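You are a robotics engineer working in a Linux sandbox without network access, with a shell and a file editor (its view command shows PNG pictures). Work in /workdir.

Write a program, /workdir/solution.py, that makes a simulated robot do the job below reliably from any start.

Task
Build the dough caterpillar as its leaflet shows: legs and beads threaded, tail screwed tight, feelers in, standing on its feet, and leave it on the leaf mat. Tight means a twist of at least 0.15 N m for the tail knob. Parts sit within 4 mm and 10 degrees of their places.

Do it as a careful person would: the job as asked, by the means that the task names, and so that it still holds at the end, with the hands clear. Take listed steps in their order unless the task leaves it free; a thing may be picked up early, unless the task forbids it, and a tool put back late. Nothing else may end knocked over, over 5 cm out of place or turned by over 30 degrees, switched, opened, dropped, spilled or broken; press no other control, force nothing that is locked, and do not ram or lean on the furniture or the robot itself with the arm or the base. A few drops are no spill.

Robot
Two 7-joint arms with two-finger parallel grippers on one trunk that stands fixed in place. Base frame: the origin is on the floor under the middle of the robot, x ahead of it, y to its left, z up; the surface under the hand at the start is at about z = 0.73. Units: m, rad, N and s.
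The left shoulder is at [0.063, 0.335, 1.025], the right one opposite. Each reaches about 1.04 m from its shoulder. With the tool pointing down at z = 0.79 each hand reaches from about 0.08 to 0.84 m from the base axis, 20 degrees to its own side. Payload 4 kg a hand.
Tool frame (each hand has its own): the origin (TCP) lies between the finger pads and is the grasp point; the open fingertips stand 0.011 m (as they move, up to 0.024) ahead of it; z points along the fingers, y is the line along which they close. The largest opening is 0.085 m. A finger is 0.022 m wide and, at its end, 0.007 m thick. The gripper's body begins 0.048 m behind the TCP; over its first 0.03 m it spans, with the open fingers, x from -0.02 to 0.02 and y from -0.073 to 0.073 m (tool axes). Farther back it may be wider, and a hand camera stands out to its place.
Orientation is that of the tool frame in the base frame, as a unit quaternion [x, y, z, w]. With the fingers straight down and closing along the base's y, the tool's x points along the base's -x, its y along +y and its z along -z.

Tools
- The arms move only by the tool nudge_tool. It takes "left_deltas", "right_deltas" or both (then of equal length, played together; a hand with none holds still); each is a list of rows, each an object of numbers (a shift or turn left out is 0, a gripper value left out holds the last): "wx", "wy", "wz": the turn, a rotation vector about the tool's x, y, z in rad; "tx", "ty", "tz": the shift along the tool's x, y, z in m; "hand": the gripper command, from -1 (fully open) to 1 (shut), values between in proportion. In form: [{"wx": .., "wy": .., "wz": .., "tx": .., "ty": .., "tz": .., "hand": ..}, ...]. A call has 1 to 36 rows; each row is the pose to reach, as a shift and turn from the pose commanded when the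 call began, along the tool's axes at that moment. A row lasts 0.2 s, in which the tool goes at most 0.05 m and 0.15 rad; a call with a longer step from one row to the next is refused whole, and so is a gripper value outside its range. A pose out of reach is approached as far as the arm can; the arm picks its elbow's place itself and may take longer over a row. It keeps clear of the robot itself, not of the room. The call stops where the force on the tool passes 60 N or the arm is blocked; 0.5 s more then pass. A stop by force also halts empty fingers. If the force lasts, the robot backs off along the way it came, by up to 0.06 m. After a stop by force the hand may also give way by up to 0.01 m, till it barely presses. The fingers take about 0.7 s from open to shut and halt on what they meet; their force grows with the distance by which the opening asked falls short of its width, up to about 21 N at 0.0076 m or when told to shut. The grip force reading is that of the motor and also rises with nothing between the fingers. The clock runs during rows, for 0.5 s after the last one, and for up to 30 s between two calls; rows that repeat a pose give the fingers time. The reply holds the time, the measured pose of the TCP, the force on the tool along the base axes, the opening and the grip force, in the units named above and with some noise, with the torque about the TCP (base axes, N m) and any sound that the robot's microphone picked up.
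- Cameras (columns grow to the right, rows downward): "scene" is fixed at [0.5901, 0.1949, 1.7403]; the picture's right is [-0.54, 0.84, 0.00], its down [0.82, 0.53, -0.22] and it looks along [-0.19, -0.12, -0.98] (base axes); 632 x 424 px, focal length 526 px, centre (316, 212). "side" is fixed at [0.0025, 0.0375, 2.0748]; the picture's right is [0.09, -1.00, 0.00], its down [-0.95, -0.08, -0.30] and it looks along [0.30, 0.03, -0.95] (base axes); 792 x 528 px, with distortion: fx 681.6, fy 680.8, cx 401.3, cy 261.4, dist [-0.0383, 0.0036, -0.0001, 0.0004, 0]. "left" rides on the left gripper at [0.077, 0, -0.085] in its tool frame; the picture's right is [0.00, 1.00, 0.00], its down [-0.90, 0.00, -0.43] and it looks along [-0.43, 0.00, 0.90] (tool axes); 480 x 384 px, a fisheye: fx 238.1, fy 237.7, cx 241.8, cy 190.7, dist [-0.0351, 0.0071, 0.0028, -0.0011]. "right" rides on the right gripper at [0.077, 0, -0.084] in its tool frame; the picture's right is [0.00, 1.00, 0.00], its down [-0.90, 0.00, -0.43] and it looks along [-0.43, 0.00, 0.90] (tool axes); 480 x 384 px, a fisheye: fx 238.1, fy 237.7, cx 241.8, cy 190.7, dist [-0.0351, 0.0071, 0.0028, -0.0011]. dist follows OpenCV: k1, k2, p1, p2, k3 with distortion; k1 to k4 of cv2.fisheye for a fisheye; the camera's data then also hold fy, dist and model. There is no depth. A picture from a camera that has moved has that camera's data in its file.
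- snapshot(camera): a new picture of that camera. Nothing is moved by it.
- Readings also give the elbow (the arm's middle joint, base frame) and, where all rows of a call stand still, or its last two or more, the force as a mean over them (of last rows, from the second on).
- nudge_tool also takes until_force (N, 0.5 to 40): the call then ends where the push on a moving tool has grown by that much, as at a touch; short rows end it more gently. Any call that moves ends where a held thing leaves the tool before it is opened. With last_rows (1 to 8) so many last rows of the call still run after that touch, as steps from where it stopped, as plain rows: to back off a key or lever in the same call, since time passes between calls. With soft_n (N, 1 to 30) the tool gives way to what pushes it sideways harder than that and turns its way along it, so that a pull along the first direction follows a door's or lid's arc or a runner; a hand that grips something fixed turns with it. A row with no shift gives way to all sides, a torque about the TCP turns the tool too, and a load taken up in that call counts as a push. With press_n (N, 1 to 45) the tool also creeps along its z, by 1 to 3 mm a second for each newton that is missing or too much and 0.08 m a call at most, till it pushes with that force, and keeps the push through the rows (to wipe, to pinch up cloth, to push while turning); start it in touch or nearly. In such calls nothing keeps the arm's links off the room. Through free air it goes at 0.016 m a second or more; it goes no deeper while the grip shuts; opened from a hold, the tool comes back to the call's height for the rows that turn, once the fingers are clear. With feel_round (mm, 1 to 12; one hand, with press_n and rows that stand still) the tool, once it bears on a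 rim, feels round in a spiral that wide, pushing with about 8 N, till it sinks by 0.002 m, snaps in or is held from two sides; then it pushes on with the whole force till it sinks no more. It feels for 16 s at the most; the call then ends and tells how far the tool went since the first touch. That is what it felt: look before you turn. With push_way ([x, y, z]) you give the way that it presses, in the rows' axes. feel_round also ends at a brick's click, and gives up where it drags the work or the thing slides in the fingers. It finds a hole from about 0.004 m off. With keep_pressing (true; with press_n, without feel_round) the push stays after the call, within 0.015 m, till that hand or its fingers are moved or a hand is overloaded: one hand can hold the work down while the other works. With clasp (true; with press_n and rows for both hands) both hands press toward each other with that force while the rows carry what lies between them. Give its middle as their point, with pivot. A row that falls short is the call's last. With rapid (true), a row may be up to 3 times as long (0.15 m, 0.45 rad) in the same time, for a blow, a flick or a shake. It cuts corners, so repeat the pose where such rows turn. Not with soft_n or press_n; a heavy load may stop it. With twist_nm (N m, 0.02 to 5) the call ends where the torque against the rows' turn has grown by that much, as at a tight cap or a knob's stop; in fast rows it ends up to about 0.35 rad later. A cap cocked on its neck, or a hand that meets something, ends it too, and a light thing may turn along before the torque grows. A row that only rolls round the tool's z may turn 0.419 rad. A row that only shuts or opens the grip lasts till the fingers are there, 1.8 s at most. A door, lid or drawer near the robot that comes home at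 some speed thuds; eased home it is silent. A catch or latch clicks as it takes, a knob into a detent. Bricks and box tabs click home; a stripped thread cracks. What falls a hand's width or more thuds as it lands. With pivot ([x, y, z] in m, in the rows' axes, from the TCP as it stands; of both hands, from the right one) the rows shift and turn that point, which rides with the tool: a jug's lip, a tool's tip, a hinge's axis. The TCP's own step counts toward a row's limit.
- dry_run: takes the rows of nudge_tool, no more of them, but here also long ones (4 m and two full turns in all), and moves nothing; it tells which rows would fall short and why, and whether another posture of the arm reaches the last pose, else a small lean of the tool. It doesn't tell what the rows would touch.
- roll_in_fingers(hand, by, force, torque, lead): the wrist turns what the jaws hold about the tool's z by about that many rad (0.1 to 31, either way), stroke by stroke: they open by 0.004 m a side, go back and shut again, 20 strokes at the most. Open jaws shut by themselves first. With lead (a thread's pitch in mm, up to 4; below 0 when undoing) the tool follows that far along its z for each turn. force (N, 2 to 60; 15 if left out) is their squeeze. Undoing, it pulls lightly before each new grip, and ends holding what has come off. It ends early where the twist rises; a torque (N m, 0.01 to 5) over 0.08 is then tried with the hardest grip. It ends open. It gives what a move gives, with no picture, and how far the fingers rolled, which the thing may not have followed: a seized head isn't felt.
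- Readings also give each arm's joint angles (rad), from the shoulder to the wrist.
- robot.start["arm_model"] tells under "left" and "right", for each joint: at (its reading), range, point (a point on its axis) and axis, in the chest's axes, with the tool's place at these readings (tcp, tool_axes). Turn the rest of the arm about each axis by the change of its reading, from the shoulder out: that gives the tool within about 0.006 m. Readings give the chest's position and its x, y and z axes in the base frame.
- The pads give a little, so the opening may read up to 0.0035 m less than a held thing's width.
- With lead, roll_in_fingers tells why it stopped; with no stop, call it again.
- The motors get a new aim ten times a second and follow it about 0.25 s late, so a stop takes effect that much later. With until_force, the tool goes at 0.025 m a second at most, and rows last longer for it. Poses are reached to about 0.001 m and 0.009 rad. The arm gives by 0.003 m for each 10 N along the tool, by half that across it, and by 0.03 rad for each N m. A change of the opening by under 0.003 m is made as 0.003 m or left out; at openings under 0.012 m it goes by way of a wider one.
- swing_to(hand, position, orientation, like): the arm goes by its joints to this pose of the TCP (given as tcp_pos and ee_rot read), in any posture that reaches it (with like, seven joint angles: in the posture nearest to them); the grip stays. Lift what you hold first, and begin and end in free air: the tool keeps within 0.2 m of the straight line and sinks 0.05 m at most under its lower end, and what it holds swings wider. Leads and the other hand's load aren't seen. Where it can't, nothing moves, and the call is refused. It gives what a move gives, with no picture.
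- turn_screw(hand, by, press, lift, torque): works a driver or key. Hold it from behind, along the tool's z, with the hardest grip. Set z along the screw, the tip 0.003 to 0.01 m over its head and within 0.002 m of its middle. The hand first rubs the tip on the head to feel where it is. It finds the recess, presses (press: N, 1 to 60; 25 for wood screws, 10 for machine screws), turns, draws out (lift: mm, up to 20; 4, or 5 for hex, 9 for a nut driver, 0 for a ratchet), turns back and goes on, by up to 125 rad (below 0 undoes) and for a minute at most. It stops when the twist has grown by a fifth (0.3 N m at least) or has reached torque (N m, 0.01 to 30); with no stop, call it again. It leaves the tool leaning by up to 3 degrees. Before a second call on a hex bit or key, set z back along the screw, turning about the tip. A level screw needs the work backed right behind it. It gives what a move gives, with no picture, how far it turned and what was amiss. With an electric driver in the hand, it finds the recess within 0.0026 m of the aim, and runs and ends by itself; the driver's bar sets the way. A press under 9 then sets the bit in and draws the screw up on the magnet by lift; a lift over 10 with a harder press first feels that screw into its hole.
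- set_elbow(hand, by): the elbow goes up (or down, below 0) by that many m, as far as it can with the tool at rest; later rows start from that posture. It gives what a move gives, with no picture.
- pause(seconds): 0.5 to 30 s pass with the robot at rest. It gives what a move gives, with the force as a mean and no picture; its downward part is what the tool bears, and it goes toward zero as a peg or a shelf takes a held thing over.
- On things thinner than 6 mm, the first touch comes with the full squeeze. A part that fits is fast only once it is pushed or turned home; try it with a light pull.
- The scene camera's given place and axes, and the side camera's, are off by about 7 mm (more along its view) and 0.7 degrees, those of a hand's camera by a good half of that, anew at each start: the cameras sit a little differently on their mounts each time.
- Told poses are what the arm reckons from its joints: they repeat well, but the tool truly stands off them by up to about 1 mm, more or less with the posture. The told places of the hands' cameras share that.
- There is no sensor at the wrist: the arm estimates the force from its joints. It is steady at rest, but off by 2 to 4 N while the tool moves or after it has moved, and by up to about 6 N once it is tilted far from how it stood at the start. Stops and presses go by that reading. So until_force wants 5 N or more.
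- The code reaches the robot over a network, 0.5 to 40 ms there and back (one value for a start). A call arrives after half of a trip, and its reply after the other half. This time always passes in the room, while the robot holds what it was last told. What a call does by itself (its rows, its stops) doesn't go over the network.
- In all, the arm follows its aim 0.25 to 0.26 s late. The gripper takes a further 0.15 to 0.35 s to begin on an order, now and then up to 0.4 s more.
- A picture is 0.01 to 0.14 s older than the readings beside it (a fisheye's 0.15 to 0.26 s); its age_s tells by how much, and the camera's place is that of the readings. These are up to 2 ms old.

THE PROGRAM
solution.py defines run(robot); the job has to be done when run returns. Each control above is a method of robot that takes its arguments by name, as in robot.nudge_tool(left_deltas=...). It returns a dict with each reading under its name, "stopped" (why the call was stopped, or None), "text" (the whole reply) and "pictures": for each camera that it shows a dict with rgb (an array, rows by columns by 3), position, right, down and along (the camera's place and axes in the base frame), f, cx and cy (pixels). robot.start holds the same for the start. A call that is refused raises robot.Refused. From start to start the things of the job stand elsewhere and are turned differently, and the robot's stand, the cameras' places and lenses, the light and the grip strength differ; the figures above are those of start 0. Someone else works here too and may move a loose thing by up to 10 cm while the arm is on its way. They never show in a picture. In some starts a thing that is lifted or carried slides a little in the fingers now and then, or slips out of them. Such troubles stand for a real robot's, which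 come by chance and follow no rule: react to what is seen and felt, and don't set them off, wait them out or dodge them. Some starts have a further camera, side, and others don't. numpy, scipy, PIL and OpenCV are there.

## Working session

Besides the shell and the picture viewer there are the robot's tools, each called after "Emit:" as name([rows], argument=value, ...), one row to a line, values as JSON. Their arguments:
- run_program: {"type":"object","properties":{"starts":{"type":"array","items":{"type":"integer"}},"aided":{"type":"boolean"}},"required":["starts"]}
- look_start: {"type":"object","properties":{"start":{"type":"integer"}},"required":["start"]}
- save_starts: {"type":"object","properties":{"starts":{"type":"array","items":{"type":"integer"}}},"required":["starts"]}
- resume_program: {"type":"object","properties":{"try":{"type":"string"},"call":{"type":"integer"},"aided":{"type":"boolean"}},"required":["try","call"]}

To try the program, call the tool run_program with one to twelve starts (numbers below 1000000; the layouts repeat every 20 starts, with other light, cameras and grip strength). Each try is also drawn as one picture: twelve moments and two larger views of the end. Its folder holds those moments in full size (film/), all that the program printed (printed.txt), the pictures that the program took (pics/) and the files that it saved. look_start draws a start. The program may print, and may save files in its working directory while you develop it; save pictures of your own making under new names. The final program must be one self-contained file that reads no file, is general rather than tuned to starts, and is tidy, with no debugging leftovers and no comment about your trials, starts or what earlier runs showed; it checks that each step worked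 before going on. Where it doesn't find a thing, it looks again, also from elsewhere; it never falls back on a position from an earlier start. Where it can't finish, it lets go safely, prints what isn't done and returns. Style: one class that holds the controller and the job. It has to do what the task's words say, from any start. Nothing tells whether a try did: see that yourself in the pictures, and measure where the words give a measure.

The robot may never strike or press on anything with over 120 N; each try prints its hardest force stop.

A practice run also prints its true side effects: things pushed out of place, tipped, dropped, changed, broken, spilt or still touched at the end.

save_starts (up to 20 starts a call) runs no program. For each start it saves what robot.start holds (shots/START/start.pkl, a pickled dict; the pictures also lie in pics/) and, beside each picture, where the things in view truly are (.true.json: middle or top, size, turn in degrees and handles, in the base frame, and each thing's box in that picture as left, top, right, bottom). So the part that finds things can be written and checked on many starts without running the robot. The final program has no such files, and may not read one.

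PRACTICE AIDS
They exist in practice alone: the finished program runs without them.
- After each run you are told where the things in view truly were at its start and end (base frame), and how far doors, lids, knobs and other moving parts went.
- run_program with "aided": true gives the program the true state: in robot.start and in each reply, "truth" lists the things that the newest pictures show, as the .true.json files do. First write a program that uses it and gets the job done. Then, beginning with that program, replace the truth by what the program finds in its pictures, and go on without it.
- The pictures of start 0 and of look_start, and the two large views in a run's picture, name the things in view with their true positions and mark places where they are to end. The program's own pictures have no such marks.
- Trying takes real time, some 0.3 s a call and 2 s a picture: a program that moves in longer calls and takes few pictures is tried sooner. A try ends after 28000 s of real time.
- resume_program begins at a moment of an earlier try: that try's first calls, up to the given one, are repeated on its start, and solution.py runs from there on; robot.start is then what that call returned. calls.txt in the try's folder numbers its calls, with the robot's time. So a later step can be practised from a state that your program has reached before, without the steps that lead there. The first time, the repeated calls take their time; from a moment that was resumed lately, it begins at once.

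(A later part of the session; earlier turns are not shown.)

```bash
cd /workdir && cat src/e_arms.py src/f_control.py
```

```text
# ------------------------------------------------------------------ the arms

JOINT_MARGINS = np.array([0.4, 0.3, 0.4, 0.25, 0.4, 0.25, 0.45])


def arm_model(start, hand):
    model, chest = start["arm_model"][hand], np.array(start["chest position"])
    turn = Rotation.from_matrix(np.transpose(model["tool_axes"])).as_rotvec()
    return Record(at=np.array(model["at"]), limits=np.transpose(model["range"]),
                  points=chest + model["point"], axes=unit(np.array(model["axis"])),
                  tool=frame(chest + model["tcp"], turn))


def forward(arm, joints):
    """For rows of joint angles: the tool's pose, and each axis as a point and a direction."""
    links = frame(arm.points, (joints - arm.at)[..., None] * arm.axes) @ frame(-arm.points)
    for joint in range(1, 7):
        links[:, joint] = links[:, joint - 1] @ links[:, joint]
    return (links[:, -1] @ arm.tool, apply(links, arm.points[:, None])[:, :, 0],
            (links[..., :3, :3] @ arm.axes[..., None])[..., 0])


def follow(arm, joints, goals, steps=20):
    """Foresees straight moves from rows of joint angles to as many goals.

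    Each move swings about the vertical by the way round that suits the arm better. Its strain
    is 0 for an arm at ease and 1 at a joint's limit.
    """
    count = len(joints)
    joints, goals = np.r_[joints, joints], np.r_[goals, goals]
    start = forward(arm, joints)[0]
    swing = wrap(heading_of(goals) - heading_of(start))
    swing[count:] -= np.copysign(2 * np.pi, swing[count:])
    strain, tools, bones = np.zeros(2 * count), [], []
    for share in np.minimum(np.arange(1, steps + 3) / steps, 1):
        tool, points, axes = forward(arm, joints)
        wanted = between(start, goals, swing, share)
        error = np.c_[origin(wanted) - origin(tool), turn_of(wanted @ inv(tool))]
        slopes = np.concatenate([np.cross(axes, origin(tool)[:, None] - points), axes], axis=2)
        damped = slopes.swapaxes(1, 2) @ slopes + 1e-4 * np.eye(6)
        joints = joints + (slopes @ np.linalg.solve(damped, error[..., None]))[..., 0]
        room = np.minimum(joints - arm.limits[0], arm.limits[1] - joints)
        straight_elbow, straight_wrist = 1.5 - joints[:, 3] / 0.4, 0.6 - abs(joints[:, 5]) / 0.6
        strain = np.max([strain, (1 - room / JOINT_MARGINS).max(axis=1), straight_elbow,
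                         straight_wrist], axis=0)
        tools.append(wanted)
        bones.append(points[:, 3:6])
    strain += norm(error[:, :3], axis=1) / 0.01
    effort = strain + 0.05 * abs(swing)
    rows = np.arange(count) + count * (effort[count:] + 0.2 < effort[:count])
    return Record(joints=joints[rows], swing=swing[rows], strain=strain[rows],
                  tools=np.stack(tools, axis=1)[rows], bones=np.stack(bones, axis=1)[rows])


def hand_balls(opening):
    """Balls that fill the hand from its fingertips to the wrist: x, y, z and radius."""
    half = opening / 2 / MM
    sides = [(x, half + 4, z, 6) for x in (-6, 6) for z in (17, 3)] + [
        (0, half + 8, -12, 12), (0, half + 14, -35, 18), (0, 50, -60, 24), (78, 8, -102, 27)]
    middle = [(0, 0, -72, 24), (-36, 0, -100, 26), (45, 0, -110, 25), (0, 0, -120, 42),
              (0, 0, -170, 45), (0, 0, -220, 48), (0, 0, -265, 50)]
    return np.r_[sides, np.multiply(sides, (1, -1, 1, 1)), middle] * MM


def foresee(arm, joints, route, opening, obstacles, taken=None):
    """The joint angles after rows of routes, and a cost for their strain and their nearness.

    taken are the poses of the things that the routes are to pick up, which are no obstacles.
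    """
    balls = hand_balls(opening)
    radii = np.r_[balls[:, 3], 0.06, 0.055, 0.055]
    strain, cost, gaps = 0, 0, np.full((len(obstacles), len(joints)), np.inf)
    for goals in route:
        move = follow(arm, joints, goals)
        joints, strain = move.joints, np.maximum(strain, move.strain)
        cost += 0.06 * abs(move.swing) + norm(origin(goals) - origin(move.tools[:, 0]), axis=1)
        centres = np.concatenate([apply(move.tools, balls[:, :3]), move.bones], axis=2)
        for gap, each in zip(gaps, obstacles):
            sheared = centres - (centres[..., 2:] - TABLE) * (each.slope, 0, 0)
            outside = np.maximum(each.low - sheared, sheared - each.high)
            beside, beyond = norm(np.maximum(outside[..., :2], 0), axis=-1), outside[..., 2]
            beside += np.minimum(outside[..., :2].max(axis=-1), 0) - each.radius
            distance = (np.hypot(np.maximum(beside, 0), np.maximum(beyond, 0))
                        + np.minimum(np.maximum(beside, beyond), 0))
            np.minimum(gap, (distance - radii).min(axis=(1, 2)), out=gap)
    for gap, each in zip(gaps, obstacles):
        other = taken is None or norm(origin(taken)[:, :2] - each.low[:2], axis=1) > each.radius
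        cost += other * 3 * np.maximum(1 - gap / 0.015, 0) ** 2
    return joints, cost + 4 * strain ** 2


# ------------------------------------------------------------------ the controller and the job

WIDE = 0.085                           # the fingers' greatest opening
CLEAR = 1.06                           # a height of the tool at which it passes over the rod
FAR = 0.6                              # how far ahead the arms reach at that height
SIDE = 0.49                            # how far to the side the arms may reach
HOVER, LIFT = 0.12, 0.075              # over a grasp: for a look, and for carrying
LEAN = 40 * DEG                        # at this lean the rod passes between the hand's parts
ROD_ROOM = 45 * MM                     # how much of the rod fits under the palm of an upright hand
DETOUR = 2.0                           # what it costs a plan to take its part up a second time
# Where each hand rests and watches the table, and from where else it may look: x, y, heading.
LOOKOUTS = {"left": [(0.47, 0.32, -90), (0.55, 0.25, -180), (0.42, 0.22, 0)],
            "right": [(0.47, -0.17, 90), (0.55, -0.25, 180), (0.42, -0.10, 0)]}
REST_POSTURE = (0.4, 0.25, 0.5, 1.4, -0.1, 1.5, -1.5)
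# Shifts in mm and turns in degrees with which a hole is felt for.
PROBES = [(0, 0, 0), (0, 0, 0), (1.5, 0, 0), (-1.5, 0, 0), (0, 1.5, 3), (0, -1.5, -3),
          (3, 0, -3), (-3, 0, 3)]
# From the middle of the mat: where the head stands, and where a part is put in between.
WORK_SPOT, FREE_SPOT = (-0.045, 0.06), (0.055, -0.14)
PITCH = 1.25 * MM                      # of the tail's thread
THREAD, FREE_RUN = 41.0, 33.0          # how far the knob turns in all, and surely freely
TWIST = 0.21                           # N m, to which it is tightened
ATTEMPTS = 36                          # steps and setbacks after which the job is given up


def other(hand):
    return HANDS[1 - HANDS.index(hand)]


def overhead(pose):
    """The tool with its fingers down, high over a pose or as near to that as it reaches."""
    return aim(np.minimum(origin(at_height(pose, CLEAR)), (FAR, SIDE, CLEAR)), heading_of(pose))


def grip_on(point, reach, lean=0.0):
    """A tool pose that has the point so many mm ahead of the TCP."""
    return aim(point, 0, lean) @ frame((0, 0, -reach * MM))


def errand_to(end, depth, kind, grips):
    """To take a kind of part by one of the grips, bring it to the end and lower it so far."""
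    return Record(kind=kind, grips=grips, depth=depth,
                  ends=end @ PARTS[kind].symmetries[:len(TURNS)])


# Tool poses in a part's frame. Legs and beads have leaning grips and straight ones.
LEG_GRIPS = ([aim((-12 * MM, 0, 20.3 * MM), 0, LEAN)],
             [aim((-7.5 * MM, 0, 19.5 * MM), heading) for heading in (0, np.pi)])
BEAD_GRIPS = [grip_on((0, 0, 0), 12, LEAN)], [grip_on((0, 0, 0), 12)]
KNOB_GRIP = grip_on((0, 0, 0), 13)
HEAD_GRIPS = {hand: upright((0, 0, 0), heading * DEG) @ grip_on((0, 0, 2 * MM), 8, 50 * DEG)
              for hand, heading in zip(HANDS, (15, 0))}
RIGHTING_GRIPS = [grip_on((0, 0, -4 * MM), 17.5, lean * DEG) for lean in (45, -45)]
FEELER_GRIPS = [grip_on((0, 0, 0), 13.5), aim((0, 0, 0), 0, 45 * DEG) @ frame((0.0064, 0, -0.0193))]


class Builder:
    """Controls both arms and builds the caterpillar."""

    def __init__(self, robot):
        self.robot, self.readings = robot, robot.start
        self.arms = {hand: arm_model(robot.start, hand) for hand in HANDS}
        self.aims = {hand: self.tool(hand) for hand in HANDS}   # the poses last commanded
        self.resting = set()
        self.holder = None             # the hand that holds the head
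        self.mounts = {}               # each hand's camera in the frame of its tool
        self.views = []                # of the last survey
        self.mat = self.leaflet = None
        self.body = None               # the head's pose
        self.squared = False           # whether the head's turn about the rod is known
        self.count = 0                 # the parts on the rod
        self.turned = 0.0              # how far the knob is screwed on
        self.tight = False
        self.feelers = []              # the holes that have theirs

    # -------------------------------------------------------------- moving

    def tool(self, hand):
        turn = Rotation.from_quat(self.readings[f"{hand}_ee_rot"]).as_rotvec()
        return frame(self.readings[f"{hand}_tcp_pos"], turn)

    def joints(self, hand):
        return np.array([self.readings[f"{hand}_joint angles"]])

    def opening(self, hand):
        return self.readings[f"{hand}_gripper_width"]

    def call(self, name, **arguments):
        try:
            self.readings = getattr(self.robot, name)(**arguments)
        except self.robot.Refused as refusal:
            raise RuntimeError(f"{name} was refused: {refusal}") from refusal

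    def play(self, hand, steps, **options):
        """Runs rows of shifts and turns; tells whether they ended at a touch that was felt for."""
        rows = [dict(zip(("tx", "ty", "tz", "wx", "wy", "wz"), map(float, step))) for step in steps]
        self.resting.discard(hand)
        self.call("nudge_tool", **{f"{hand}_deltas": rows}, **options)
        wanted, tool = self.aims[hand] @ frame(steps[-1][:3], steps[-1][3:]), self.tool(hand)
        stopped = self.readings["stopped"]
        if not stopped and norm(origin(wanted) - origin(tool)) < 8 * MM:
            self.aims[hand] = between(wanted, tool, 0, 0 if options else 0.3)
            return False
        self.aims[hand] = tool
        if stopped and "as much as was asked" in stopped:
            return True
        raise RuntimeError(stopped or f"the {hand} hand fell short")

    def move(self, hand, *goals, speed=0.2, spin=0.7, **options):
        """Takes the tool through the goals in straight lines; tells whether it felt a touch."""
        pose, joints, path = self.aims[hand], self.joints(hand), []
        for goal in goals:
            foreseen = follow(self.arms[hand], joints, goal[None])
            swing = foreseen.swing[0]
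            length, angle = difference(pose @ frame(turn=swing * pose[2, :3]), goal)
            rows = int(max(length / speed, (abs(swing) + angle) / spin) / 0.2) + 1
            path += [between(pose, goal, swing, (row + 1) / rows) for row in range(rows)]
            pose, joints = goal, foreseen.joints
        while path:
            ahead = inv(self.aims[hand]) @ np.array(path[:36])
            steps = np.c_[origin(ahead), turn_of(ahead)]
            count = np.argmax(np.r_[norm(steps[:, 3:], axis=1) > 2.8, True])
            if self.play(hand, steps[:count], **options):
                return True
            path = path[count:]
        return False

    def travel(self, hand, goal):
        self.move(hand, overhead(self.aims[hand]), overhead(goal), goal)

    def ease_in(self, hand, goal):
        """The last stretch to a grasp, on which nothing should be met."""
        if self.move(hand, goal, until_force=10):
            raise RuntimeError(f"the {hand} hand met something on its way to a grasp")

    def grip(self, hand, opening):
        self.call("nudge_tool", **{f"{hand}_deltas": [{"hand": 1 - 2 * opening / WIDE}]})

    def go_to_lookout(self, hand, number=0):
        x, y, heading = LOOKOUTS[hand][number]
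        goal = aim((x, y, CLEAR + 0.05), heading * DEG)
        self.move(hand, overhead(self.aims[hand]), goal)
        self.grip(hand, WIDE)
        if number == 0:
            if abs(self.joints(hand) - REST_POSTURE).max() > 0.7:
                quaternion = Rotation.from_matrix(goal[:3, :3]).as_quat()
                self.call("swing_to", hand=hand, position=origin(goal).tolist(),
                          orientation=quaternion.tolist(), like=list(REST_POSTURE))
                self.aims[hand] = goal
            self.resting.add(hand)

    def rest(self):
        """Lets go and takes the hands straight up and away, the higher one first."""
        for hand in sorted(set(HANDS) - self.resting, key=lambda hand: -self.tool(hand)[2, 3]):
            self.grip(hand, min(self.opening(hand) + 0.018, WIDE))
            pose = self.aims[hand]
            self.move(hand, at_height(pose, min(pose[2, 3] + 0.04, CLEAR)),
                      placed(pose, origin(overhead(pose))), speed=0.12)
            self.go_to_lookout(hand)
        self.holder = None

    # -------------------------------------------------------------- looking

    def look(self, hand):
        self.call("pause", seconds=0.5)
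        picture = self.robot.snapshot(camera=hand)["pictures"][hand]
        return make_view(picture, self.tool(hand), self.opening(hand), self.mounts.get(hand))

    def calibrate(self, hand):
        """Finds how the hand's camera truly sits."""
        for number in range(len(LOOKOUTS[hand])):
            if number:
                self.go_to_lookout(hand, number)
            mount, score = find_mount(self.look(hand))
            if score > 0.35:
                self.mounts[hand] = mount
                return
        raise RuntimeError(f"the {hand} camera doesn't show its gripper clearly")

    def search(self, name, finder):
        """What a finder makes of the survey, with more views from elsewhere if need be."""
        found = finder(self.views)
        for number, hand in product((1, 2), HANDS):
            if not found:
                self.go_to_lookout(hand, number)
                self.views.append(self.look(hand))
                self.go_to_lookout(hand)
                found = finder(self.views)
        if not found:
            raise RuntimeError(f"no {name} is to be seen")
        return found

    def survey(self):
        """Looks the table over and notes how far the work has got."""
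        self.rest()
        for hand in HANDS:
            if hand not in self.mounts:
                self.calibrate(hand)
                self.rest()
        self.views = [self.look(hand) for hand in HANDS]
        if self.mat is None:
            self.mat = self.search("mat", find_mat)[0]
            self.leaflet = find_leaflet(self.views[:2], self.mat)
        expected = [] if self.body is None else [self.body]
        body = self.search("head", lambda views: find_body(views, self.count, expected))[0]
        if not expected or apart(body, self.body) > 10 * MM:
            self.body, self.squared = body, False
        if not stands(body):
            self.body = body
            self.feelers = [hole for hole in range(2)
                            if is_there(self.views[:2], PARTS["feeler"], self.feeler_place(hole))]
        elif self.count < len(ORDER):
            part, place = PARTS[ORDER[self.count]], body @ PLACES[self.count]
            lifts = np.arange(0, ROD_TIP - TOPS[self.count], 6 * MM)
            self.count += any(is_there(self.views[:2], part, moved(place, lift * UP))
                              for lift in lifts)

    def work_shape(self):
        """All that is put together so far, as it stands."""
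        return posed(body_shape(self.count), self.body) + [
            each for hole in self.feelers for each in posed(FEELER, self.feeler_place(hole))]

    def loose(self, views):
        shape = self.work_shape()
        return [hiding(view, shape) for view in views]

    def feeler_place(self, hole):
        mouth = apply(self.body, HOLES)[hole]
        return upright(mouth + (STICK - HOLE_DEPTH) * UP, heading_of(self.body) + np.pi / 2)

    # -------------------------------------------------------------- taking and carrying

    def surroundings(self, hand):
        """What a hand has to keep clear of, but for the work itself."""
        return (find_obstacles(self.loose(self.views))
                + [self.leaflet, obstacle((0, 1), (SIDE, 2), (0, 2)),
                   obstacle(*LOOKOUTS[other(hand)][0][:2], (CLEAR + 0.04, 2), 0.1)]
                + [obstacle(*origin(self.feeler_place(hole))[:2], (0, LYING + 0.066), 7.5 * MM)
                   for hole in self.feelers])

    def work_obstacles(self):
        (x, y, z), tail = apply(self.body, np.outer((0, TOPS[-1]), UP))
        if not stands(self.body):
            return [obstacle((x, tail[0]), (y, tail[1]), (0, z + 0.027), 0.03)]
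        return [obstacle(x, y, (0, z + TOPS[self.count]), 0.04),
                obstacle(x, y, (0, z + ROD_TIP), 0.015)]

    def plan(self, errand, poses):
        """The easiest way to run an errand with one of the loose parts at those poses.

        A grasp has to come from above and close level, and a straight grip is liked better
        than a leaning one.
        """
        part, ends = PARTS[errand.kind], errand.ends
        takes = [(pose @ same, grip)
                 for pose, same, grip in product(poses, part.symmetries, errand.grips)
                 if (pose @ same @ grip)[2, 2] < -0.55 and abs((pose @ same @ grip)[2, 1]) < 0.1]
        parts, grips = (np.array(column) for column in zip(*takes))
        costs = 2 * (1 + grips[:, 2, 2])
        plans = []
        for hand in [other(self.holder)] if self.holder else HANDS:
            arm, around, grasps = self.arms[hand], self.surroundings(hand), parts @ grips
            everything = around + self.work_obstacles()
            joints, reach = foresee(arm, self.joints(hand).repeat(len(parts), axis=0),
                                    [overhead(grasps), moved(grasps, HOVER * UP), grasps],
                                    part.opening, everything, parts)
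            take, end, high = np.array(list(product(np.argsort(costs + reach)[:12],
                                                    range(len(ends)), (0, 1)))).T
            over = ends[end] @ grips[take]
            lifted = at_height(grasps[take], np.where(high, CLEAR, grasps[take, 2, 3] + LIFT))
            away = (origin(lifted) - origin(over)) * (1, 1, 0)
            beside = moved(over, unit(away) * np.minimum(norm(away, axis=1), 0.13)[:, None])
            route = [lifted, at_height(beside, lifted[:, 2, 3]), beside]
            joints, carry = foresee(arm, joints[take], route, part.gripped, everything, parts[take])
            _, lower = foresee(arm, joints, [over, moved(over, -errand.depth * UP)], part.gripped,
                               around, parts[take])
            total = (costs + reach)[take] + carry + lower + 0.5 * high
            best = np.argmin(total)
            plans.append(Record(cost=total[best], hand=hand, part=part, pose=parts[take[best]],
                                grip=grips[take[best]], end=ends[end[best]],
                                route=[poses[best] for poses in route]))
        return min(plans, key=lambda plan: plan.cost)

    def fetch(self, errand, poses):
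        """Picks up one of the loose parts, in a way that suits the errand. Returns the load."""
        kind, part = errand.kind, PARTS[errand.kind]
        for _ in range(3):
            load = self.plan(errand, poses)
            hand = load.hand
            if not self.holder and other(hand) not in self.resting:
                self.go_to_lookout(other(hand))
            self.travel(hand, moved(load.pose @ load.grip, HOVER * UP))
            self.grip(hand, part.opening)
            views = self.loose([self.look(hand)])
            poses = find_parts(views, kind)
            if not poses:
                raise RuntimeError(f"the {kind} is no longer where it was")
            for pose in poses:
                same = min(pose @ part.symmetries, key=lambda each: difference(each, load.pose)[1])
                if np.all(difference(same, load.pose) < np.array([15 * MM, 20 * DEG])):
                    load.pose = same
                    return self.pick_up(load, views)
        raise RuntimeError(f"the {kind} isn't found the same twice")

    def pick_up(self, load, views):
        hand, part = load.hand, load.part
        turn = 0.1 if part.round and abs(load.pose[2, 2]) > 0.7 else 8
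        load.pose, _ = fit(views, part.shape, load.pose, (2, 2, 0.5, 0.1, 0.1, turn))
        self.move(hand, moved(load.pose @ load.grip, 0.04 * UP))
        self.ease_in(hand, load.pose @ load.grip)
        views += self.loose([self.look(hand)])
        load.pose, _ = fit(views, part.shape, load.pose, (2, 2, 1, 0.1, 0.1, turn / 2), (4, 3, 2, 2))
        if cover(views[-1], posed(part.shape, load.pose), part.colour) < 0.4:
            raise RuntimeError("the part isn't between the fingers")
        self.move(hand, load.pose @ load.grip, speed=0.02)
        self.grip(hand, part.squeeze)
        load.held = placed(inv(load.grip), origin(inv(self.tool(hand)) @ load.pose) * (1, 0, 1))
        self.check_grip(load)
        return load

    def holds(self, load):
        return load.part.gripped < self.opening(load.hand) < load.part.gripped + 8 * MM

    def check_grip(self, load):
        if not self.holds(load):
            raise RuntimeError(f"the {load.hand} hand doesn't hold its part")

    def look_at_load(self, load, shape=None):
        """Notes how the part sits in the fingers; returns the view of all else."""
        self.check_grip(load)
        view = self.look(load.hand)
        shape, near = shape or load.part.shape, [from_tool(view)]
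        steady, score = fit(near, shape, load.held, (0.2, 0.2, 0.2, 0.3, 0.5, 0.3), (3, 2, 2))
        slid, better = clearest(fit(near, shape, load.held @ frame(turn=pitch * load.held[1, :3]),
                                    (3, 0.5, 3, 1, 6, 1), (12, 8, 5, 3, 2, 2))
                                for pitch in np.array([0, -8, 8, -16, 16]) * DEG)
        load.held = slid if better > score + 0.08 else steady
        return hiding(view, posed(shape, view.tool @ load.held))

    def look_from_both_sides(self, load):
        """Two views from beside the load's end, the first from the side that the hand is on."""
        over = load.end @ inv(load.held)
        side = np.copysign(0.05, (inv(over) @ self.aims[load.hand])[1, 3])
        views = []
        for shift in (side, -side):
            self.move(load.hand, load.end @ inv(load.held) @ frame((0, shift, 0)), speed=0.1)
            views.append(self.look_at_load(load))
        return views

    def deliver(self, load, placing):
        """Carries the load to its end and places it; where that fails, it is put back."""
        try:
            self.move(load.hand, *load.route, speed=0.15)
            self.check_grip(load)
            placing(load)
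        except RuntimeError:
            if self.holds(load):
                tool = self.aims[load.hand]
                end = load.end @ load.grip
                near = apart(tool, end) < 0.08
                self.move(load.hand, *([at_height(tool, end[2, 3]), *load.route[:0:-1]] * near),
                          load.route[0], speed=0.1)
                self.set_down(load, load.pose)
            raise

    def set_down(self, load, pose):
        end = pose @ inv(load.held)
        self.move(load.hand, at_height(end, self.aims[load.hand][2, 3]), moved(end, 0.012 * UP),
                  speed=0.1)
        self.move(load.hand, moved(end, 0.5 * MM * UP), until_force=6)

    def find_loose(self, kind):
        return self.search(f"loose {kind}", lambda views: find_parts(self.loose(views), kind))

    def to_free_spot(self, kind, grips):
        """The errand that stands a part where it is easy to take."""
        spot = self.mat @ frame((*FREE_SPOT, PARTS[kind].standing + LIFT))
        return errand_to(spot, LIFT, kind, grips)

    def spot_is_free(self):
        spot = origin(self.mat @ frame((*FREE_SPOT, 0)))[:2]
        return all(norm(each.low[:2] - spot) > each.radius + 0.04
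                   for each in find_obstacles(self.loose(self.views)))

    def put_by(self, errand, poses):
        def stand(load):
            self.look_at_load(load)
            self.set_down(load, moved(load.end, -errand.depth * UP))

        self.deliver(self.fetch(errand, poses), stand)
```

```bash
cd /workdir && cat src/g_job.py src/z_run.py dev/d2.py dev/mk.py dev/lib.py
```

```text
    # -------------------------------------------------------------- the standing rod

    def work_spot(self):
        """Where the head stands while the parts go on, the feet away from the robot."""
        return self.mat @ frame((*WORK_SPOT, HEAD_BACK))

    def tail_place(self):
        """The knob's pose on the rod, as far as it is screwed on."""
        return moved(PLACES[-1], (THREAD - self.turned) * PITCH / (2 * np.pi) * UP)

    def find_top(self, views):
        """Corrects the head's place by the tip of its rod, or by the knob on it."""
        if self.count == len(ORDER):
            top, shape = self.tail_place(), KNOB
        else:
            colour = "pale" if ORDER[self.count] == "knob" else "wood"
            top = frame((0, 0, ROD_TIP))
            shape = posed(rod(TOPS[self.count] / MM + 2, colour), inv(top))
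        seen, score = fit(views, shape, self.body @ top, (3, 3, 1, 0.3, 0.3, 0.3))
        if score < 0.35:
            raise RuntimeError("the rod isn't where it was")
        self.body = moved(self.body, origin(seen) - origin(self.body @ top))

    def face_head(self, hand):
        """Brings a hand low in front of the head and corrects the head's place. Returns the view."""
        self.travel(hand, placed(self.work_spot(), origin(self.body)) @ HEAD_GRIPS[hand]
                    @ frame((0, 0, -0.11)))
        view = self.look(hand)
        self.body, score = fit([view], body_shape(self.count), self.body, (1, 3, 0.5, 0.1, 0.1, 0.1))
        if score < 0.45:
            raise RuntimeError("the head isn't where it was")
        return view

    def find_turn(self, hand):
        """Finds how the head is turned about its rod; holes that don't show face elsewhere."""
        view = self.face_head(hand)
        guesses = upright(origin(self.body), np.arange(-35, 36, 5) * DEG)
        body, score = clearest(fit([view], HEAD[1:], guess, (0.1, 0.1, 0.7, 0.1, 0.1, 4), (4, 2, 2))
                               for guess in guesses)
        self.body = upright(origin(self.body), heading_of(body) if score > 0.65 else 65 * DEG)

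    def take_top(self, hand):
        """Grips the rod, or the knob on it, from above. Returns the grip."""
        if self.count == len(ORDER):
            grip, width = self.tail_place() @ KNOB_GRIP, 32 * MM
        else:
            grip, width = aim(max(ROD_TIP - 0.025, TOPS[self.count] + 0.026) * UP, 0), 8 * MM
        grip = upright((0, 0, 0), -np.pi / 2 * (hand == "left")) @ grip
        over, views = moved(grip, 0.06 * UP), []
        for side in (0.05, -0.05):
            self.travel(hand, self.body @ over @ frame((0, side, 0)))
            self.grip(hand, width + 0.03)
            views.append(self.look(hand))
        self.find_top(views)
        self.move(hand, self.body @ over)
        self.ease_in(hand, self.body @ grip)
        self.close_on(hand, width, "top of the rod")
        return grip

    def close_on(self, hand, width, name):
        self.grip(hand, max(width - 0.01, 0))
        if not -3 * MM < self.opening(hand) - width < 5 * MM:
            raise RuntimeError(f"the fingers missed the {name}")

    def shift_work(self, hand, grip, goal):
        """Brings the gripped work to another place on the mat, just clear of it."""
        start, end = self.aims[hand], at_height(goal @ grip, self.aims[hand][2, 3])
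        self.move(hand, moved(start, 4 * MM * UP), speed=0.02)
        self.move(hand, moved(end, 4 * MM * UP), speed=0.04, spin=0.4)
        self.move(hand, end, speed=0.01)
        self.body = goal

    def set_head(self):
        """Brings the head to the work spot, or turns it there, until it is seen to stand right."""
        spot = self.work_spot()
        hand = "left" if (inv(spot) @ self.body)[1, 3] > 0.04 else "right"
        if apart(self.body, spot) < 0.01:
            self.find_turn(hand)
            self.squared = difference(self.body, spot)[1] < 5 * DEG
        if not self.squared:
            self.shift_work(hand, self.take_top(hand), spot)

    # -------------------------------------------------------------- legs and beads

    def to_rod(self, grips):
        """The errand that brings the next part onto the rod."""
        kind = ORDER[self.count]
        height = ROD_TIP + PARTS[kind].standing + 10 * MM
        depth = height - PLACES[self.count, 2, 3]
        return errand_to(self.body @ frame(height * UP), depth, kind, grips)

    def feel_onto_rod(self, load, depth):
        """Finds the rod's tip and lowers the part until its underside is that far past it."""
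        hand = load.hand
        self.find_top(self.look_from_both_sides(load))
        tip = origin(self.body) + (ROD_TIP + load.part.standing) * UP
        for x, y, turn in PROBES:
            spot = upright(tip + np.array([x, y, 0]) * MM, heading_of(load.end) + turn * DEG)
            self.move(hand, moved(spot @ inv(load.held), 8 * MM * UP), speed=0.05)
            self.look_at_load(load)
            start = spot @ inv(load.held)
            self.move(hand, moved(start, 4 * MM * UP), speed=0.02)
            self.move(hand, moved(start, -depth * UP), speed=0.012, until_force=6)
            self.check_grip(load)
            if (self.tool(hand) @ load.held)[2, 3] < tip[2] - depth + 3 * MM:
                return
            self.move(hand, at_height(self.aims[hand], start[2, 3] + 8 * MM), speed=0.03)
        raise RuntimeError("the part doesn't go onto the rod")

    def thread(self):
        """Threads the next leg or bead and takes it down to the one before."""
        kind, place = ORDER[self.count], (self.body @ PLACES[self.count])[2, 3]
        leaning, straight = LEG_GRIPS if kind == "leg" else BEAD_GRIPS
        high_up = (PLACES[self.count] @ straight[0])[2, 3] > ROD_TIP - ROD_ROOM
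        direct = self.to_rod(leaning + straight if high_up else leaning)
        aside, poses = self.to_free_spot(kind, leaning + straight), self.find_loose(kind)
        if (self.spot_is_free()
                and self.plan(aside, poses).cost + DETOUR < self.plan(direct, poses).cost):
            return self.put_by(aside, poses)

        def lower(load):
            hand = load.hand
            self.feel_onto_rod(load, 28 * MM)
            for _ in range(3):
                rest = (self.aims[hand] @ load.held)[2, 3] - place - 1.5 * MM
                if rest > 3 * MM:
                    self.move(hand, moved(self.aims[hand], -rest * UP), until_force=8)

        self.deliver(self.fetch(direct, poses), lower)

    # -------------------------------------------------------------- the tail

    def hold_head(self, hand):
        self.face_head(hand)
        grasp = placed(self.work_spot(), origin(self.body)) @ HEAD_GRIPS[hand]
        self.move(hand, grasp @ frame((0, 0, -0.04)), speed=0.1)
        self.ease_in(hand, grasp)
        self.close_on(hand, 50 * MM, "head")
        self.holder = hand

    def roll(self, hand, angle, sink=0.0):
        """Turns the tool about its own axis."""
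        shares = np.linspace(0, 1, int(abs(angle) / 0.4) + 2)[1:]
        self.play(hand, np.outer(shares, (0, 0, sink, 0, 0, angle)))

    def run_knob_down(self, hand):
        """Screws the gripped knob on in long strokes, for as far as it surely runs freely."""
        while self.turned < FREE_RUN - 0.1:
            angle = np.clip(self.joints(hand)[0, 6] + 2.2, 0, min(4.9, FREE_RUN - self.turned))
            self.roll(hand, angle, angle * PITCH / (2 * np.pi))
            self.turned += angle
            self.grip(hand, 0.042)
            self.roll(hand, self.joints(hand)[0, 6] - 2.3)
            self.close_on(hand, 32 * MM, "knob")

    def tighten_knob(self, hand):
        """Rolls the knob on until it has twice in a row held against the twist."""
        centred, held = self.aims[hand], 0
        for _ in range(8):
            self.call("roll_in_fingers", hand=hand, by=10, force=15, torque=TWIST, lead=PITCH / MM)
            text, tool = self.readings["text"], self.tool(hand)
            if "hold nothing" in text:
                raise RuntimeError("the fingers lost the knob")
            held = held + 1 if "rose to the torque" in text else 0
            self.aims[hand] = tool
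            height = max(tool[2, 3], (self.body @ PLACES[-1] @ KNOB_GRIP)[2, 3])
            self.move(hand, aim(origin(at_height(centred, height)), heading_of(tool)), speed=0.02)
            if held == 2:
                self.turned, self.tight = THREAD, True
                return
        raise RuntimeError("the knob doesn't get tight")

    def screw_tail(self):
        """The left hand holds the head while the right one screws the knob on."""
        if self.count == len(ORDER):
            self.hold_head("left")
            self.take_top("right")
        else:
            poses = self.find_loose("knob")
            if not stands(poses[0]) or (inv(self.mat) @ poses[0])[1, 3] > -0.1:
                return self.put_by(self.to_free_spot("knob", [KNOB_GRIP] + RIGHTING_GRIPS), poses)
            self.hold_head("left")
            self.deliver(self.fetch(self.to_rod([KNOB_GRIP]), poses),
                         lambda load: self.feel_onto_rod(load, 7 * MM))
        self.run_knob_down("right")
        self.tighten_knob("right")

    def lay_down(self):
        """Tips the caterpillar onto its feet by the knob, and slides it to the middle of the mat."""
        hand = "right"
        self.shift_work(hand, self.take_top(hand),
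                        self.mat @ upright((0, WORK_SPOT[1], HEAD_BACK), -np.pi / 2))
        pinch, path = PLACES[-1, 2, 3] - 4.5 * MM, []
        for tilt in np.linspace(0, np.pi / 2, 31):
            # It rolls over the rim of the head, then on the head itself, then on the first feet.
            cos, sin = np.cos(tilt), np.sin(tilt)
            height = 21 * cos + 17 * sin if tilt < 39 * DEG else max(27, 34 * sin - 21 * cos)
            head = np.array([22 * tilt, 0, height - 21]) * MM
            path.append(self.body @ grip_on(head + (pinch * sin, 0, pinch * cos), 17,
                                            -min(tilt, np.pi / 4)))
        self.move(hand, *path, speed=0.08, spin=0.3)
        lying = self.mat @ on_its_side((0, (TOPS[-1] - HEAD_BACK) / 2, LYING - MAT_TOP), -np.pi / 2)
        slide = origin(lying) - origin(self.body @ frame(head))
        self.move(hand, moved(self.aims[hand], slide), speed=0.04)
        self.body = lying

    # -------------------------------------------------------------- the feelers

    def find_holes(self, views):
        """Corrects the lying head's place by close views of its holes."""
        shown = [each for hole in self.feelers for each in posed(FEELER, self.feeler_place(hole))]
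        views = [hiding(view, shown) for view in views]
        body, score = fit(views, body_shape(2), self.body, (3, 3, 0.5, 0.1, 0.1, 1))
        self.body, clear = fit(views, HEAD[1:], body, (1, 1, 0.3, 0.1, 0.1, 1), (4, 3, 2, 2))
        if min(score, clear) < 0.35:
            raise RuntimeError("the head's holes aren't where they were")

    def add_feeler(self):
        """Puts a feeler into a free hole, the nearer one first."""
        hole = min({0, 1} - set(self.feelers), key=lambda hole: self.feeler_place(hole)[0, 3])

        def insert(load):
            hand = load.hand
            self.find_holes(self.look_from_both_sides(load))
            place = placed(load.end, origin(self.feeler_place(hole)))
            for x, y, _ in PROBES:
                ready = moved(place, np.array([x, y, 5]) * MM + HOLE_DEPTH * UP)
                self.move(hand, ready @ inv(load.held), speed=0.05)
                self.look_at_load(load)
                self.move(hand, ready @ inv(load.held), speed=0.02)
                self.move(hand, moved(self.aims[hand], -12 * MM * UP), speed=0.01, until_force=5)
                self.look_at_load(load, feeler(42))
                foot = frame((0, 0, -STICK))
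                off = origin(self.tool(hand) @ load.held @ foot) - origin(place @ foot)
                if norm(off[:2]) < 2.5 * MM and off[2] < HOLE_DEPTH - 4 * MM:
                    self.move(hand, moved(self.aims[hand], -off[2] * UP), speed=0.01, until_force=5)
                    return
                self.move(hand, moved(self.aims[hand], 0.014 * UP), speed=0.03)
            raise RuntimeError("the feeler doesn't go into its hole")

        errand = errand_to(moved(self.feeler_place(hole), 2 * HOLE_DEPTH * UP), 2 * HOLE_DEPTH,
                           "feeler", FEELER_GRIPS)
        errand.ends = errand.ends[::len(TURNS) // 2]   # the fingers close along the body
        self.deliver(self.fetch(errand, self.find_loose("feeler")), insert)

    # -------------------------------------------------------------- the job

    def on_the_mat(self):
        ends = apply(inv(self.mat) @ self.body, np.outer((0, TOPS[-1] - 0.01), UP))
        return (abs(ends[:, :2]) < np.subtract(MAT, 0.06) / 2).all()

    def steps_left(self):
        """What is still to be done, in order, each with the method that does it."""
        upright_yet = self.body is None or stands(self.body)
        steps = [(upright_yet and not (self.squared or self.tight), "setting up the head",
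                  self.set_head),
                 (self.count < len(ORDER) - 1, "threading the legs and beads", self.thread),
                 (not self.tight, "screwing the tail tight", self.screw_tail),
                 (upright_yet, "standing it on its feet on the mat", self.lay_down),
                 (len(self.feelers) < 2, "putting in the feelers", self.add_feeler)]
        return [(name, step) for due, name, step in steps if due]

    def build(self):
        for _ in range(ATTEMPTS):
            try:
                self.survey()
                if not self.steps_left():
                    print("The caterpillar is built and stands on the mat.")
                    return
                self.steps_left()[0][1]()
            except RuntimeError as setback:
                print(f"Setback: {setback}.")
                self.squared = False
        try:
            self.rest()
        except RuntimeError as setback:
            print(f"Setback: {setback}.")
        print("Not done:", ", ".join(name for name, _ in self.steps_left()))


def run(robot):
    Builder(robot).build()
import pickle as _pk, time as _time, inspect as _insp, traceback as _tb
_LOG=open('log.txt','w')
np.set_printoptions(precision=2,suppress=True,linewidth=220)
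def _six(F): return np.r_[origin(F)/MM,turn_of(F)/DEG].round(1)
def log(*a): print(*a,file=_LOG,flush=True)
def _callers(n=3):
    names=[f.function for f in _insp.stack(0)[2:9] if not f.function.startswith('<') and f.function not in('look','call','play','move','wrapped')]
    return '<'.join(names[:n])
_fit=fit
def fit(views,shape,guess,slack,*a,**k):
    pose,score=_fit(views,shape,guess,slack,*a,**k)
    c=_insp.currentframe().f_back.f_code.co_name
    if c in('pick_up','find_top','face_head','find_holes'):
        log(f'      fit {c} score {score:.2f} shift {(origin(pose)-origin(guess))/MM} turn {turn_of(pose@inv(guess))/DEG} -> {origin(pose)/MM}')
    return pose,score
_is=is_there
def is_there(views,part,pose):
    p,score=_fit(views,part.shape,pose,(1,1,2,1,1,2),(3,2)); cov=[cover(v,posed(part.shape,p),part.colour) for v in views]
    r=_is(views,part,pose)
    if r or score>0.3 or min(cov)>0.3: log(f'      is_there {part.colour} z {pose[2,3]:.3f} score {score:.2f} cover {np.array(cov)} dz {(p[2,3]-pose[2,3])/MM:.1f} {r}')
    return r
_fp=find_parts
def find_parts(views,kind):
    r=_fp(views,kind); log(f'      find_parts {kind} {len(views)} views:',[(_six(p)[:2].tolist(),round(heading_of(p)/DEG),'up' if stands(p) else 'LYING') for p in r]); return r
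class Dev(Builder):
    n=0; ncall=0
    def t(self): return f"[{self.readings['t']:.0f}s c{self.ncall}]"
    def call(self,name,**k):
        self.ncall+=1
        super().call(name,**k); r=self.readings
        if r['stopped'] or name not in('nudge_tool','pause'):
            h=k.get('hand') or ('left' if 'left_deltas' in k else 'right')
            extra=[l for l in r['text'].split('\n') if l.startswith(('fingers','strokes','stopped','sound'))]
            log('     ',self.t(),name,_callers(2),h,r[h+'_tcp_pos'],'F',r[h+'_contact_force'],'w',r[h+'_gripper_width'],[e[:110] for e in extra])
        for l in r['text'].split('\n'):
            if 'sound' in l.lower() or 'heard' in l.lower(): log('      SOUND',self.t(),l)
    def play(self,hand,steps,**o):
        wanted=self.aims[hand]@frame(steps[-1][:3],steps[-1][3:])
        r=super().play(hand,steps,**o); e=inv(wanted)@self.tool(hand)
        if not r and (norm(origin(e))>1.5*MM or norm(turn_of(e))>1*DEG): log('      off',self.t(),_callers(2),hand,_six(e),'q',self.joints(hand)[0])
        return r
    def grip(self,hand,opening):
        super().grip(hand,opening)
        if self.opening(hand)>opening+0.0005 and opening<0.08: log('      grip',self.t(),hand,_callers(1),round(opening,4),'->',self.opening(hand),self.readings[hand+'_finger_force'])
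    def state(self): return {k:v for k,v in vars(self).items() if k not in('robot','views','readings')}
    def look(self,hand):
        self.call("pause", seconds=0.5)
        r=self.robot.snapshot(camera=hand); p=r['pictures'][hand]; tag=_callers(2); self.ncall+=1
        q=dict(p); q['rgb']=cv2.imencode('.png',p['rgb'])[1]
        _pk.dump((q,{k:v for k,v in self.readings.items() if k!='pictures'},r.get('truth'),self.state()),open(f'snap_{self.n:03d}_{hand}_{tag.replace("<","-")}.pkl','wb'))
        log(f'    look {self.n}',self.t(),hand,tag); self.n+=1; self.truth=r.get('truth')
        return make_view(p, self.tool(hand), self.opening(hand), self.mounts.get(hand))
    def look_at_load(self,load,*a):
        before=load.held; v=super().look_at_load(load,*a); self.last_load=load
        log('      held',_six(load.grip@load.held),'change',_six(inv(before)@load.held),'w',self.opening(load.hand),self.true_off(self.tool(load.hand)@load.held,load.part)); return v
    def true_off(self,pose,part):
        if not self.truth: return ''
        c=(pose@frame({'brown':(0.01,0,0)}.get(part.colour,(0,0,-0.0215) if part is PARTS['feeler'] else (0,0,0))))[:3,3]
        t=min((t for t in self.truth if 'centre' in t),key=lambda t:norm(np.array(t['centre'])-c))
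        return f"true-est {(np.array(t['centre'])-c)/MM} tilt {t.get('tilt')} yaw {t['yaw']} vs {heading_of(pose)/DEG:.0f}"
    def plan(self,errand,poses):
        p=super().plan(errand,poses); G=p.pose@p.grip
        log(f"    plan {errand.kind} {p.hand} cost {p.cost:.1f} from {origin(p.pose)[:2]/MM} heading {heading_of(G)/DEG:.0f} lean {np.arccos(-G[2,2])/DEG:.0f} to {origin(p.end)/MM} heading {heading_of(p.end@p.grip)/DEG:.0f} {'high' if p.route[0][2,3]>1 else ''}"); return p
    def find_turn(self,hand):
        super().find_turn(hand); log('      turn',round(heading_of(self.body)/DEG,1),[(t['centre'],t['yaw']) for t in self.truth or [] if 'head' in t['name']])
    def survey(self):
        super().survey()
        log('SURVEY',self.t(),_time.strftime('%H:%M:%S'),'count',self.count,'body',origin(self.body)/MM,round(heading_of(self.body)/DEG,1),'squared',self.squared,'tight',self.tight,'feelers',self.feelers,'mat',_six(self.mat)[[0,1,5]],'leaflet',round((self.leaflet.low[1]+self.leaflet.high[1])/2,3),'next',[n for n,_ in self.steps_left()[:1]])
        _pk.dump(self.state(),open(f'state_{self.ncall:04d}.pkl','wb'))
_print=print
def print(*a,**k):
    if 'file' in k: return _print(*a,**k)
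    _print(DEV.t(),*a); log('PRINT',DEV.t(),*a)
    if str(a[0]).startswith('Setback'):
        log(''.join(_tb.format_exc().splitlines(True)[-14:-1:1]) if 0 else [f.name for f in _tb.extract_tb(__import__('sys').exc_info()[2])])
        DEV.setbacks+=1
        if DEV.setbacks>=MAX_SETBACKS: raise SystemExit
MAX_SETBACKS=4
RESUME=None
def run(robot):
    global DEV
    if RESUME:
        state=_pk.loads(RESUME); DEV=Dev.__new__(Dev); vars(DEV).update(state); DEV.robot=robot; DEV.readings=robot.start; DEV.views=[]
    else: DEV=Dev(robot)
    DEV.setbacks=0; DEV.truth=None
    try: DEV.build()
    except SystemExit: _print('given up')
import sys,glob
src=''.join(open(f).read() for f in sorted(glob.glob('/workdir/src/[a-y]_*.py')))
args=sys.argv[1:]
if not args: src+=open('/workdir/src/z_run.py').read()
for f in args:
    if f.endswith('.pkl'): src+='\nRESUME='+repr(open(f,'rb').read())+'\n'
    elif f.endswith('.py'): src+='\n\n'+open(f).read()
    else: src+='\n'+f+'\n'
open('/workdir/solution.py','w').write(src)
compile(src,'solution.py','exec')
import sys,glob,pickle,json,os,time
sys.path.insert(0,'/workdir/dev')
src=''.join(open(f).read() for f in sorted(glob.glob('/workdir/src/[a-y]_*.py')))
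open(f'/workdir/job{os.getpid()}.tmp','w').write(src); os.replace(f'/workdir/job{os.getpid()}.tmp','/workdir/job.py')
sys.path.insert(0,'/workdir')
from job import *
import job
from snaps import sheet,snap
np.set_printoptions(precision=4,suppress=True,linewidth=200)
def tool_of(rd,h): return frame(rd[h+'_tcp_pos'],Rotation.from_quat(rd[h+'_ee_rot']).as_rotvec())
def start_view(s,h,mount=None):
    st=pickle.load(open(f'/workdir/shots/{s}/start.pkl','rb'))
    v=make_view(st['pictures'][h],tool_of(st,h),st[h+'_gripper_width'],mount); v.raw=st['pictures'][h]['rgb']
    return v,json.load(open(f'/workdir/shots/{s}/pics/000_{h}.true.json'))['things']
def snap_view(run,n,mounts=None):
    f=glob.glob(f'/workdir/runs/{run:03d}_*/snap_{n:03d}_*')[0]; h='left' if '_left_' in f else 'right'
    p,rd,tr=pickle.load(open(f,'rb'))
    v=make_view(p,tool_of(rd,h),rd[h+'_gripper_width'],mounts[h] if mounts else None); v.raw=p['rgb']; v.hand=h; v.tag=os.path.basename(f)[5:-4]
    return v,tr
def colour_at(v,C):
    px=project(v,np.array([C+[.016*np.cos(a),.016*np.sin(a),.012] for a in range(6)]))
    c=sample(v,px[None]); return max(('blue','orange','red'),key=lambda k:coloured(c,k).sum())
def true_pose(t):
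    C=np.array(t.get('centre',t.get('top'))); a=t['yaw']*DEG; n=t['name']
    if n=='leaf mat': return upright(C,a+np.pi/2)
    if n=='leg piece': return upright(C-0.01*toward(a),a)
    if n=='caterpillar head': return upright([*C[:2],0.753],a)
    if n=='feeler': return upright(C+0.0215*UP,a)
    return upright(C,a)
def true_shape(v,t):
    n=t['name']
    if n=='dough bead': return PARTS[colour_at(v,np.array(t['centre']))].shape
    return {'leg piece':LEG,'caterpillar head':body_shape(0),'feeler':FEELER,'tail knob':KNOB}.get(n)
def draw(v,shape,zoom=4,hidden=None,crop=True,size=None,reach=2,gamma=0.8):
    pts,px,nm,mx=outline(v,shape+v.blanks)
    im=(255*(v.raw/255.)**gamma).astype('u1')
    if not len(px): return im
    off,w=edges(v,px,nm,mx,reach)
    lo=np.maximum(px.min(0)-12,0).astype(int) if crop else np.array([0,0]); hi=(px.max(0)+12).astype(int) if crop else np.array([480,384])
    im=im[lo[1]:hi[1],lo[0]:hi[0]]
    if size: zoom=size/max(im.shape[:2])
    im=cv2.resize(im,None,fx=zoom,fy=zoom,interpolation=cv2.INTER_CUBIC)
    for p,o,k in zip(px,off,w):
        q=((p-lo+0.5)*zoom-0.5); cv2.circle(im,tuple(np.round(q*8).astype(int)),9,(0,255,0) if k>.5 and abs(o)<1 else (255,0,255),-1,cv2.LINE_AA,3)
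    return im
def show(ims,cols=4,names=None,out='/workdir/v/a.png'): cv2.imwrite(out,sheet(ims,cols,names)[...,::-1])
def six(F): return np.r_[origin(F)/MM,turn_of(F)/DEG].round(2)
def run_view(folder,n,mounts):
    f=glob.glob(f'/workdir/runs/{folder}/snap_{n:03d}_*')[0]; h='left' if '_left_' in f else 'right'
    p,rd,tr=pickle.load(open(f,'rb'))
    v=make_view(p,tool_of(rd,h),rd[h+'_gripper_width'],mounts[h]); v.raw=p['rgb']; v.hand=h; v.tag=os.path.basename(f)[5:-4]; v.rd=rd
    return v,tr
MOUNTS=pickle.load(open('/workdir/v/mounts2.pkl','rb'))
NAMES={'leg':'leg piece','knob':'tail knob','feeler':'feeler','blue':'dough bead','orange':'dough bead','red':'dough bead'}
def yaw_of(p): return np.arctan2(p[1,0],p[0,0])
def shot(folder,n):
    f=glob.glob(f'/workdir/runs/{folder}*/snap_{n:03d}_*')[0]; h='left' if '_left_' in f else 'right'
    p,rd,tr,st=pickle.load(open(f,'rb')); p['rgb']=cv2.imdecode(p['rgb'],1)
    v=make_view(p,tool_of(rd,h),rd[h+'_gripper_width'],st['mounts'].get(h)); v.raw=p['rgb']; v.hand=h; v.tag=os.path.basename(f)[5:-4]; v.rd=rd; v.truth=tr; v.st=Record(**st)
    return v
def builder_of(v):
    b=Builder.__new__(Builder); vars(b).update(vars(v.st)); b.readings=v.rd; b.views=[]; return b
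def raws(folder,ns,cols=4):
    vs=[shot(folder,n) for n in ns]; show([v.raw for v in vs],cols,[v.tag[:40] for v in vs])
```

```bash
cd /workdir && ls runs | tail -8 && ls runs/021_start1 | head -20 && head -60 runs/021_start1/log.txt | cut -c1-230
```

```text
019_start4
020_start0
020_start1
020_start2
020_start4
021_start0
021_start1
021_start4
calls.txt
film
film.png
log.txt
pics
printed.txt
snap_000_left_calibrate-survey.pkl
snap_001_right_calibrate-survey.pkl
snap_002_left_survey-survey.pkl
snap_003_right_survey-survey.pkl
snap_004_right_take_top-set_head.pkl
snap_005_right_take_top-set_head.pkl
snap_006_left_survey-survey.pkl
snap_007_right_survey-survey.pkl
snap_008_right_face_head-find_turn.pkl
snap_009_right_take_top-set_head.pkl
snap_010_right_take_top-set_head.pkl
snap_011_left_survey-survey.pkl
snap_012_right_survey-survey.pkl
snap_013_right_face_head-find_turn.pkl
    look 0 [18s c11] left calibrate<survey
    look 1 [19s c13] right calibrate<survey
    look 2 [20s c15] left survey<survey
    look 3 [21s c17] right survey<survey
SURVEY [21s c17] 00:28:18 count 0 body [505.5   79.59 752.82] 0.0 squared False tight False feelers [] mat [535.   40.6  -0.1] leaflet 0.052 next ['setting up the head']
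    look 4 [33s c22] right take_top<set_head
    look 5 [37s c26] right take_top<set_head
      fit find_top score 0.69 shift [ 1.06 -0.37  0.26] turn [-0.03  0.08  0.01] -> [506.52  79.21 997.08]
      grip [42s c29] right close_on 0 -> 0.0077 25.6
    look 6 [58s c39] left survey<survey
    look 7 [59s c41] right survey<survey
SURVEY [59s c41] 00:28:52 count 0 body [490.17 100.66 753.  ] -0.1 squared False tight False feelers [] mat [535.   40.6  -0.1] leaflet 0.052 next ['setting up the head']
    look 8 [71s c45] right face_head<find_turn
      fit face_head score 0.51 shift [-0.14  0.17 -0.16] turn [-0.03 -0.    0.  ] -> [490.03 100.83 752.84]
      turn 65.0 [([0.488, 0.101, 0.864], 0.0)]
    look 9 [83s c50] right take_top<set_head
    look 10 [87s c54] right take_top<set_head
      fit find_top score 0.68 shift [-2.23  0.58  0.01] turn [-0.03  0.18  0.01] -> [487.8  101.41 996.85]
      grip [92s c57] right close_on 0 -> 0.0077 26.2
      off [108s c61] shift_work<set_head right [-0.4 -0.1 -4.3  0.1 -0.  -0. ] q [ 0.57  0.85 -0.58  0.89  0.42  1.5   2.13]
    look 11 [122s c68] left survey<survey
    look 12 [123s c70] right survey<survey
SURVEY [123s c70] 00:30:01 count 0 body [490.17 100.66 753.  ] -0.1 squared False tight False feelers [] mat [535.   40.6  -0.1] leaflet 0.052 next ['setting up the head']
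      off [129s c71] travel<face_head right [ 0.1  0.1  1.6  0.1 -0.2 -0.3] q [ 0.55  0.45 -0.27  1.25  0.12  1.46  0.4 ]
    look 13 [135s c74] right face_head<find_turn
      fit face_head score 0.50 shift [-0.36 -0.66 -0.26] turn [ 0.  0. -0.] -> [489.82 100.   752.74]
      turn 65.0 [([0.487, 0.1, 0.864], -90.0)]
    look 14 [148s c79] right take_top<set_head
    look 15 [151s c83] right take_top<set_head
      fit find_top score 0.57 shift [-2.76  0.51  0.05] turn [ 0.07 -0.03 -0.01] -> [487.05 100.51 996.78]
      grip [156s c86] right close_on 0 -> 0.0071 25.6
    look 16 [185s c97] left survey<survey
    look 17 [186s c99] right survey<survey
SURVEY [186s c99] 00:31:04 count 0 body [490.17 100.66 753.  ] -0.1 squared False tight False feelers [] mat [535.   40.6  -0.1] leaflet 0.052 next ['setting up the head']
    look 18 [198s c103] right face_head<find_turn
      fit face_head score 0.52 shift [0.8  0.93 0.34] turn [0.01 0.   0.  ] -> [490.97 101.59 753.34]
      turn 65.0 [([0.491, 0.101, 0.864], 180.0)]
    look 19 [211s c108] right take_top<set_head
    look 20 [214s c112] right take_top<set_head
      fit find_top score 0.57 shift [0.28 0.01 0.36] turn [-0.05 -0.06 -0.01] -> [491.25 101.6  997.7 ]
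      grip [219s c115] right close_on 0 -> 0.0071 25.3
    look 21 [248s c126] left survey<survey
    look 22 [249s c128] right survey<survey
SURVEY [249s c128] 00:32:13 count 0 body [490.17 100.66 753.  ] -0.1 squared False tight False feelers [] mat [535.   40.6  -0.1] leaflet 0.052 next ['setting up the head']
    look 23 [261s c132] right face_head<find_turn
      fit face_head score 0.53 shift [0.28 0.9  0.07] turn [-0.  0. -0.] -> [490.45 101.57 753.07]
      turn 65.0 [([0.49, 0.101, 0.864], 89.0)]
    look 24 [274s c137] right take_top<set_head
    look 25 [277s c141] right take_top<set_head
      fit find_top score 0.59 shift [-1.15  0.15  0.11] turn [-0.03  0.08 -0.  ] -> [489.3  101.72 997.18]
      grip [282s c144] right close_on 0 -> 0.0071 25.7
    look 26 [311s c155] left survey<survey
    look 27 [312s c157] right survey<survey
SURVEY [312s c157] 00:33:39 count 0 body [490.17 100.66 753.  ] -0.1 squared False tight False feelers [] mat [535.   40.6  -0.1] leaflet 0.052 next ['setting up the head']
    look 28 [324s c161] right face_head<find_turn
      fit face_head score 0.54 shift [ 0.62 -0.32  0.27] turn [-0.03  0.    0.  ] -> [490.79 100.34 753.27]
      turn 65.0 [([0.491, 0.1, 0.864], -1.0)]
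    look 29 [336s c166] right take_top<set_head
    look 30 [340s c170] right take_top<set_head
      fit find_top score 0.59 shift [-0.4  -0.11  0.32] turn [-0.05  0.06 -0.01] -> [490.39 100.23 997.58]
```

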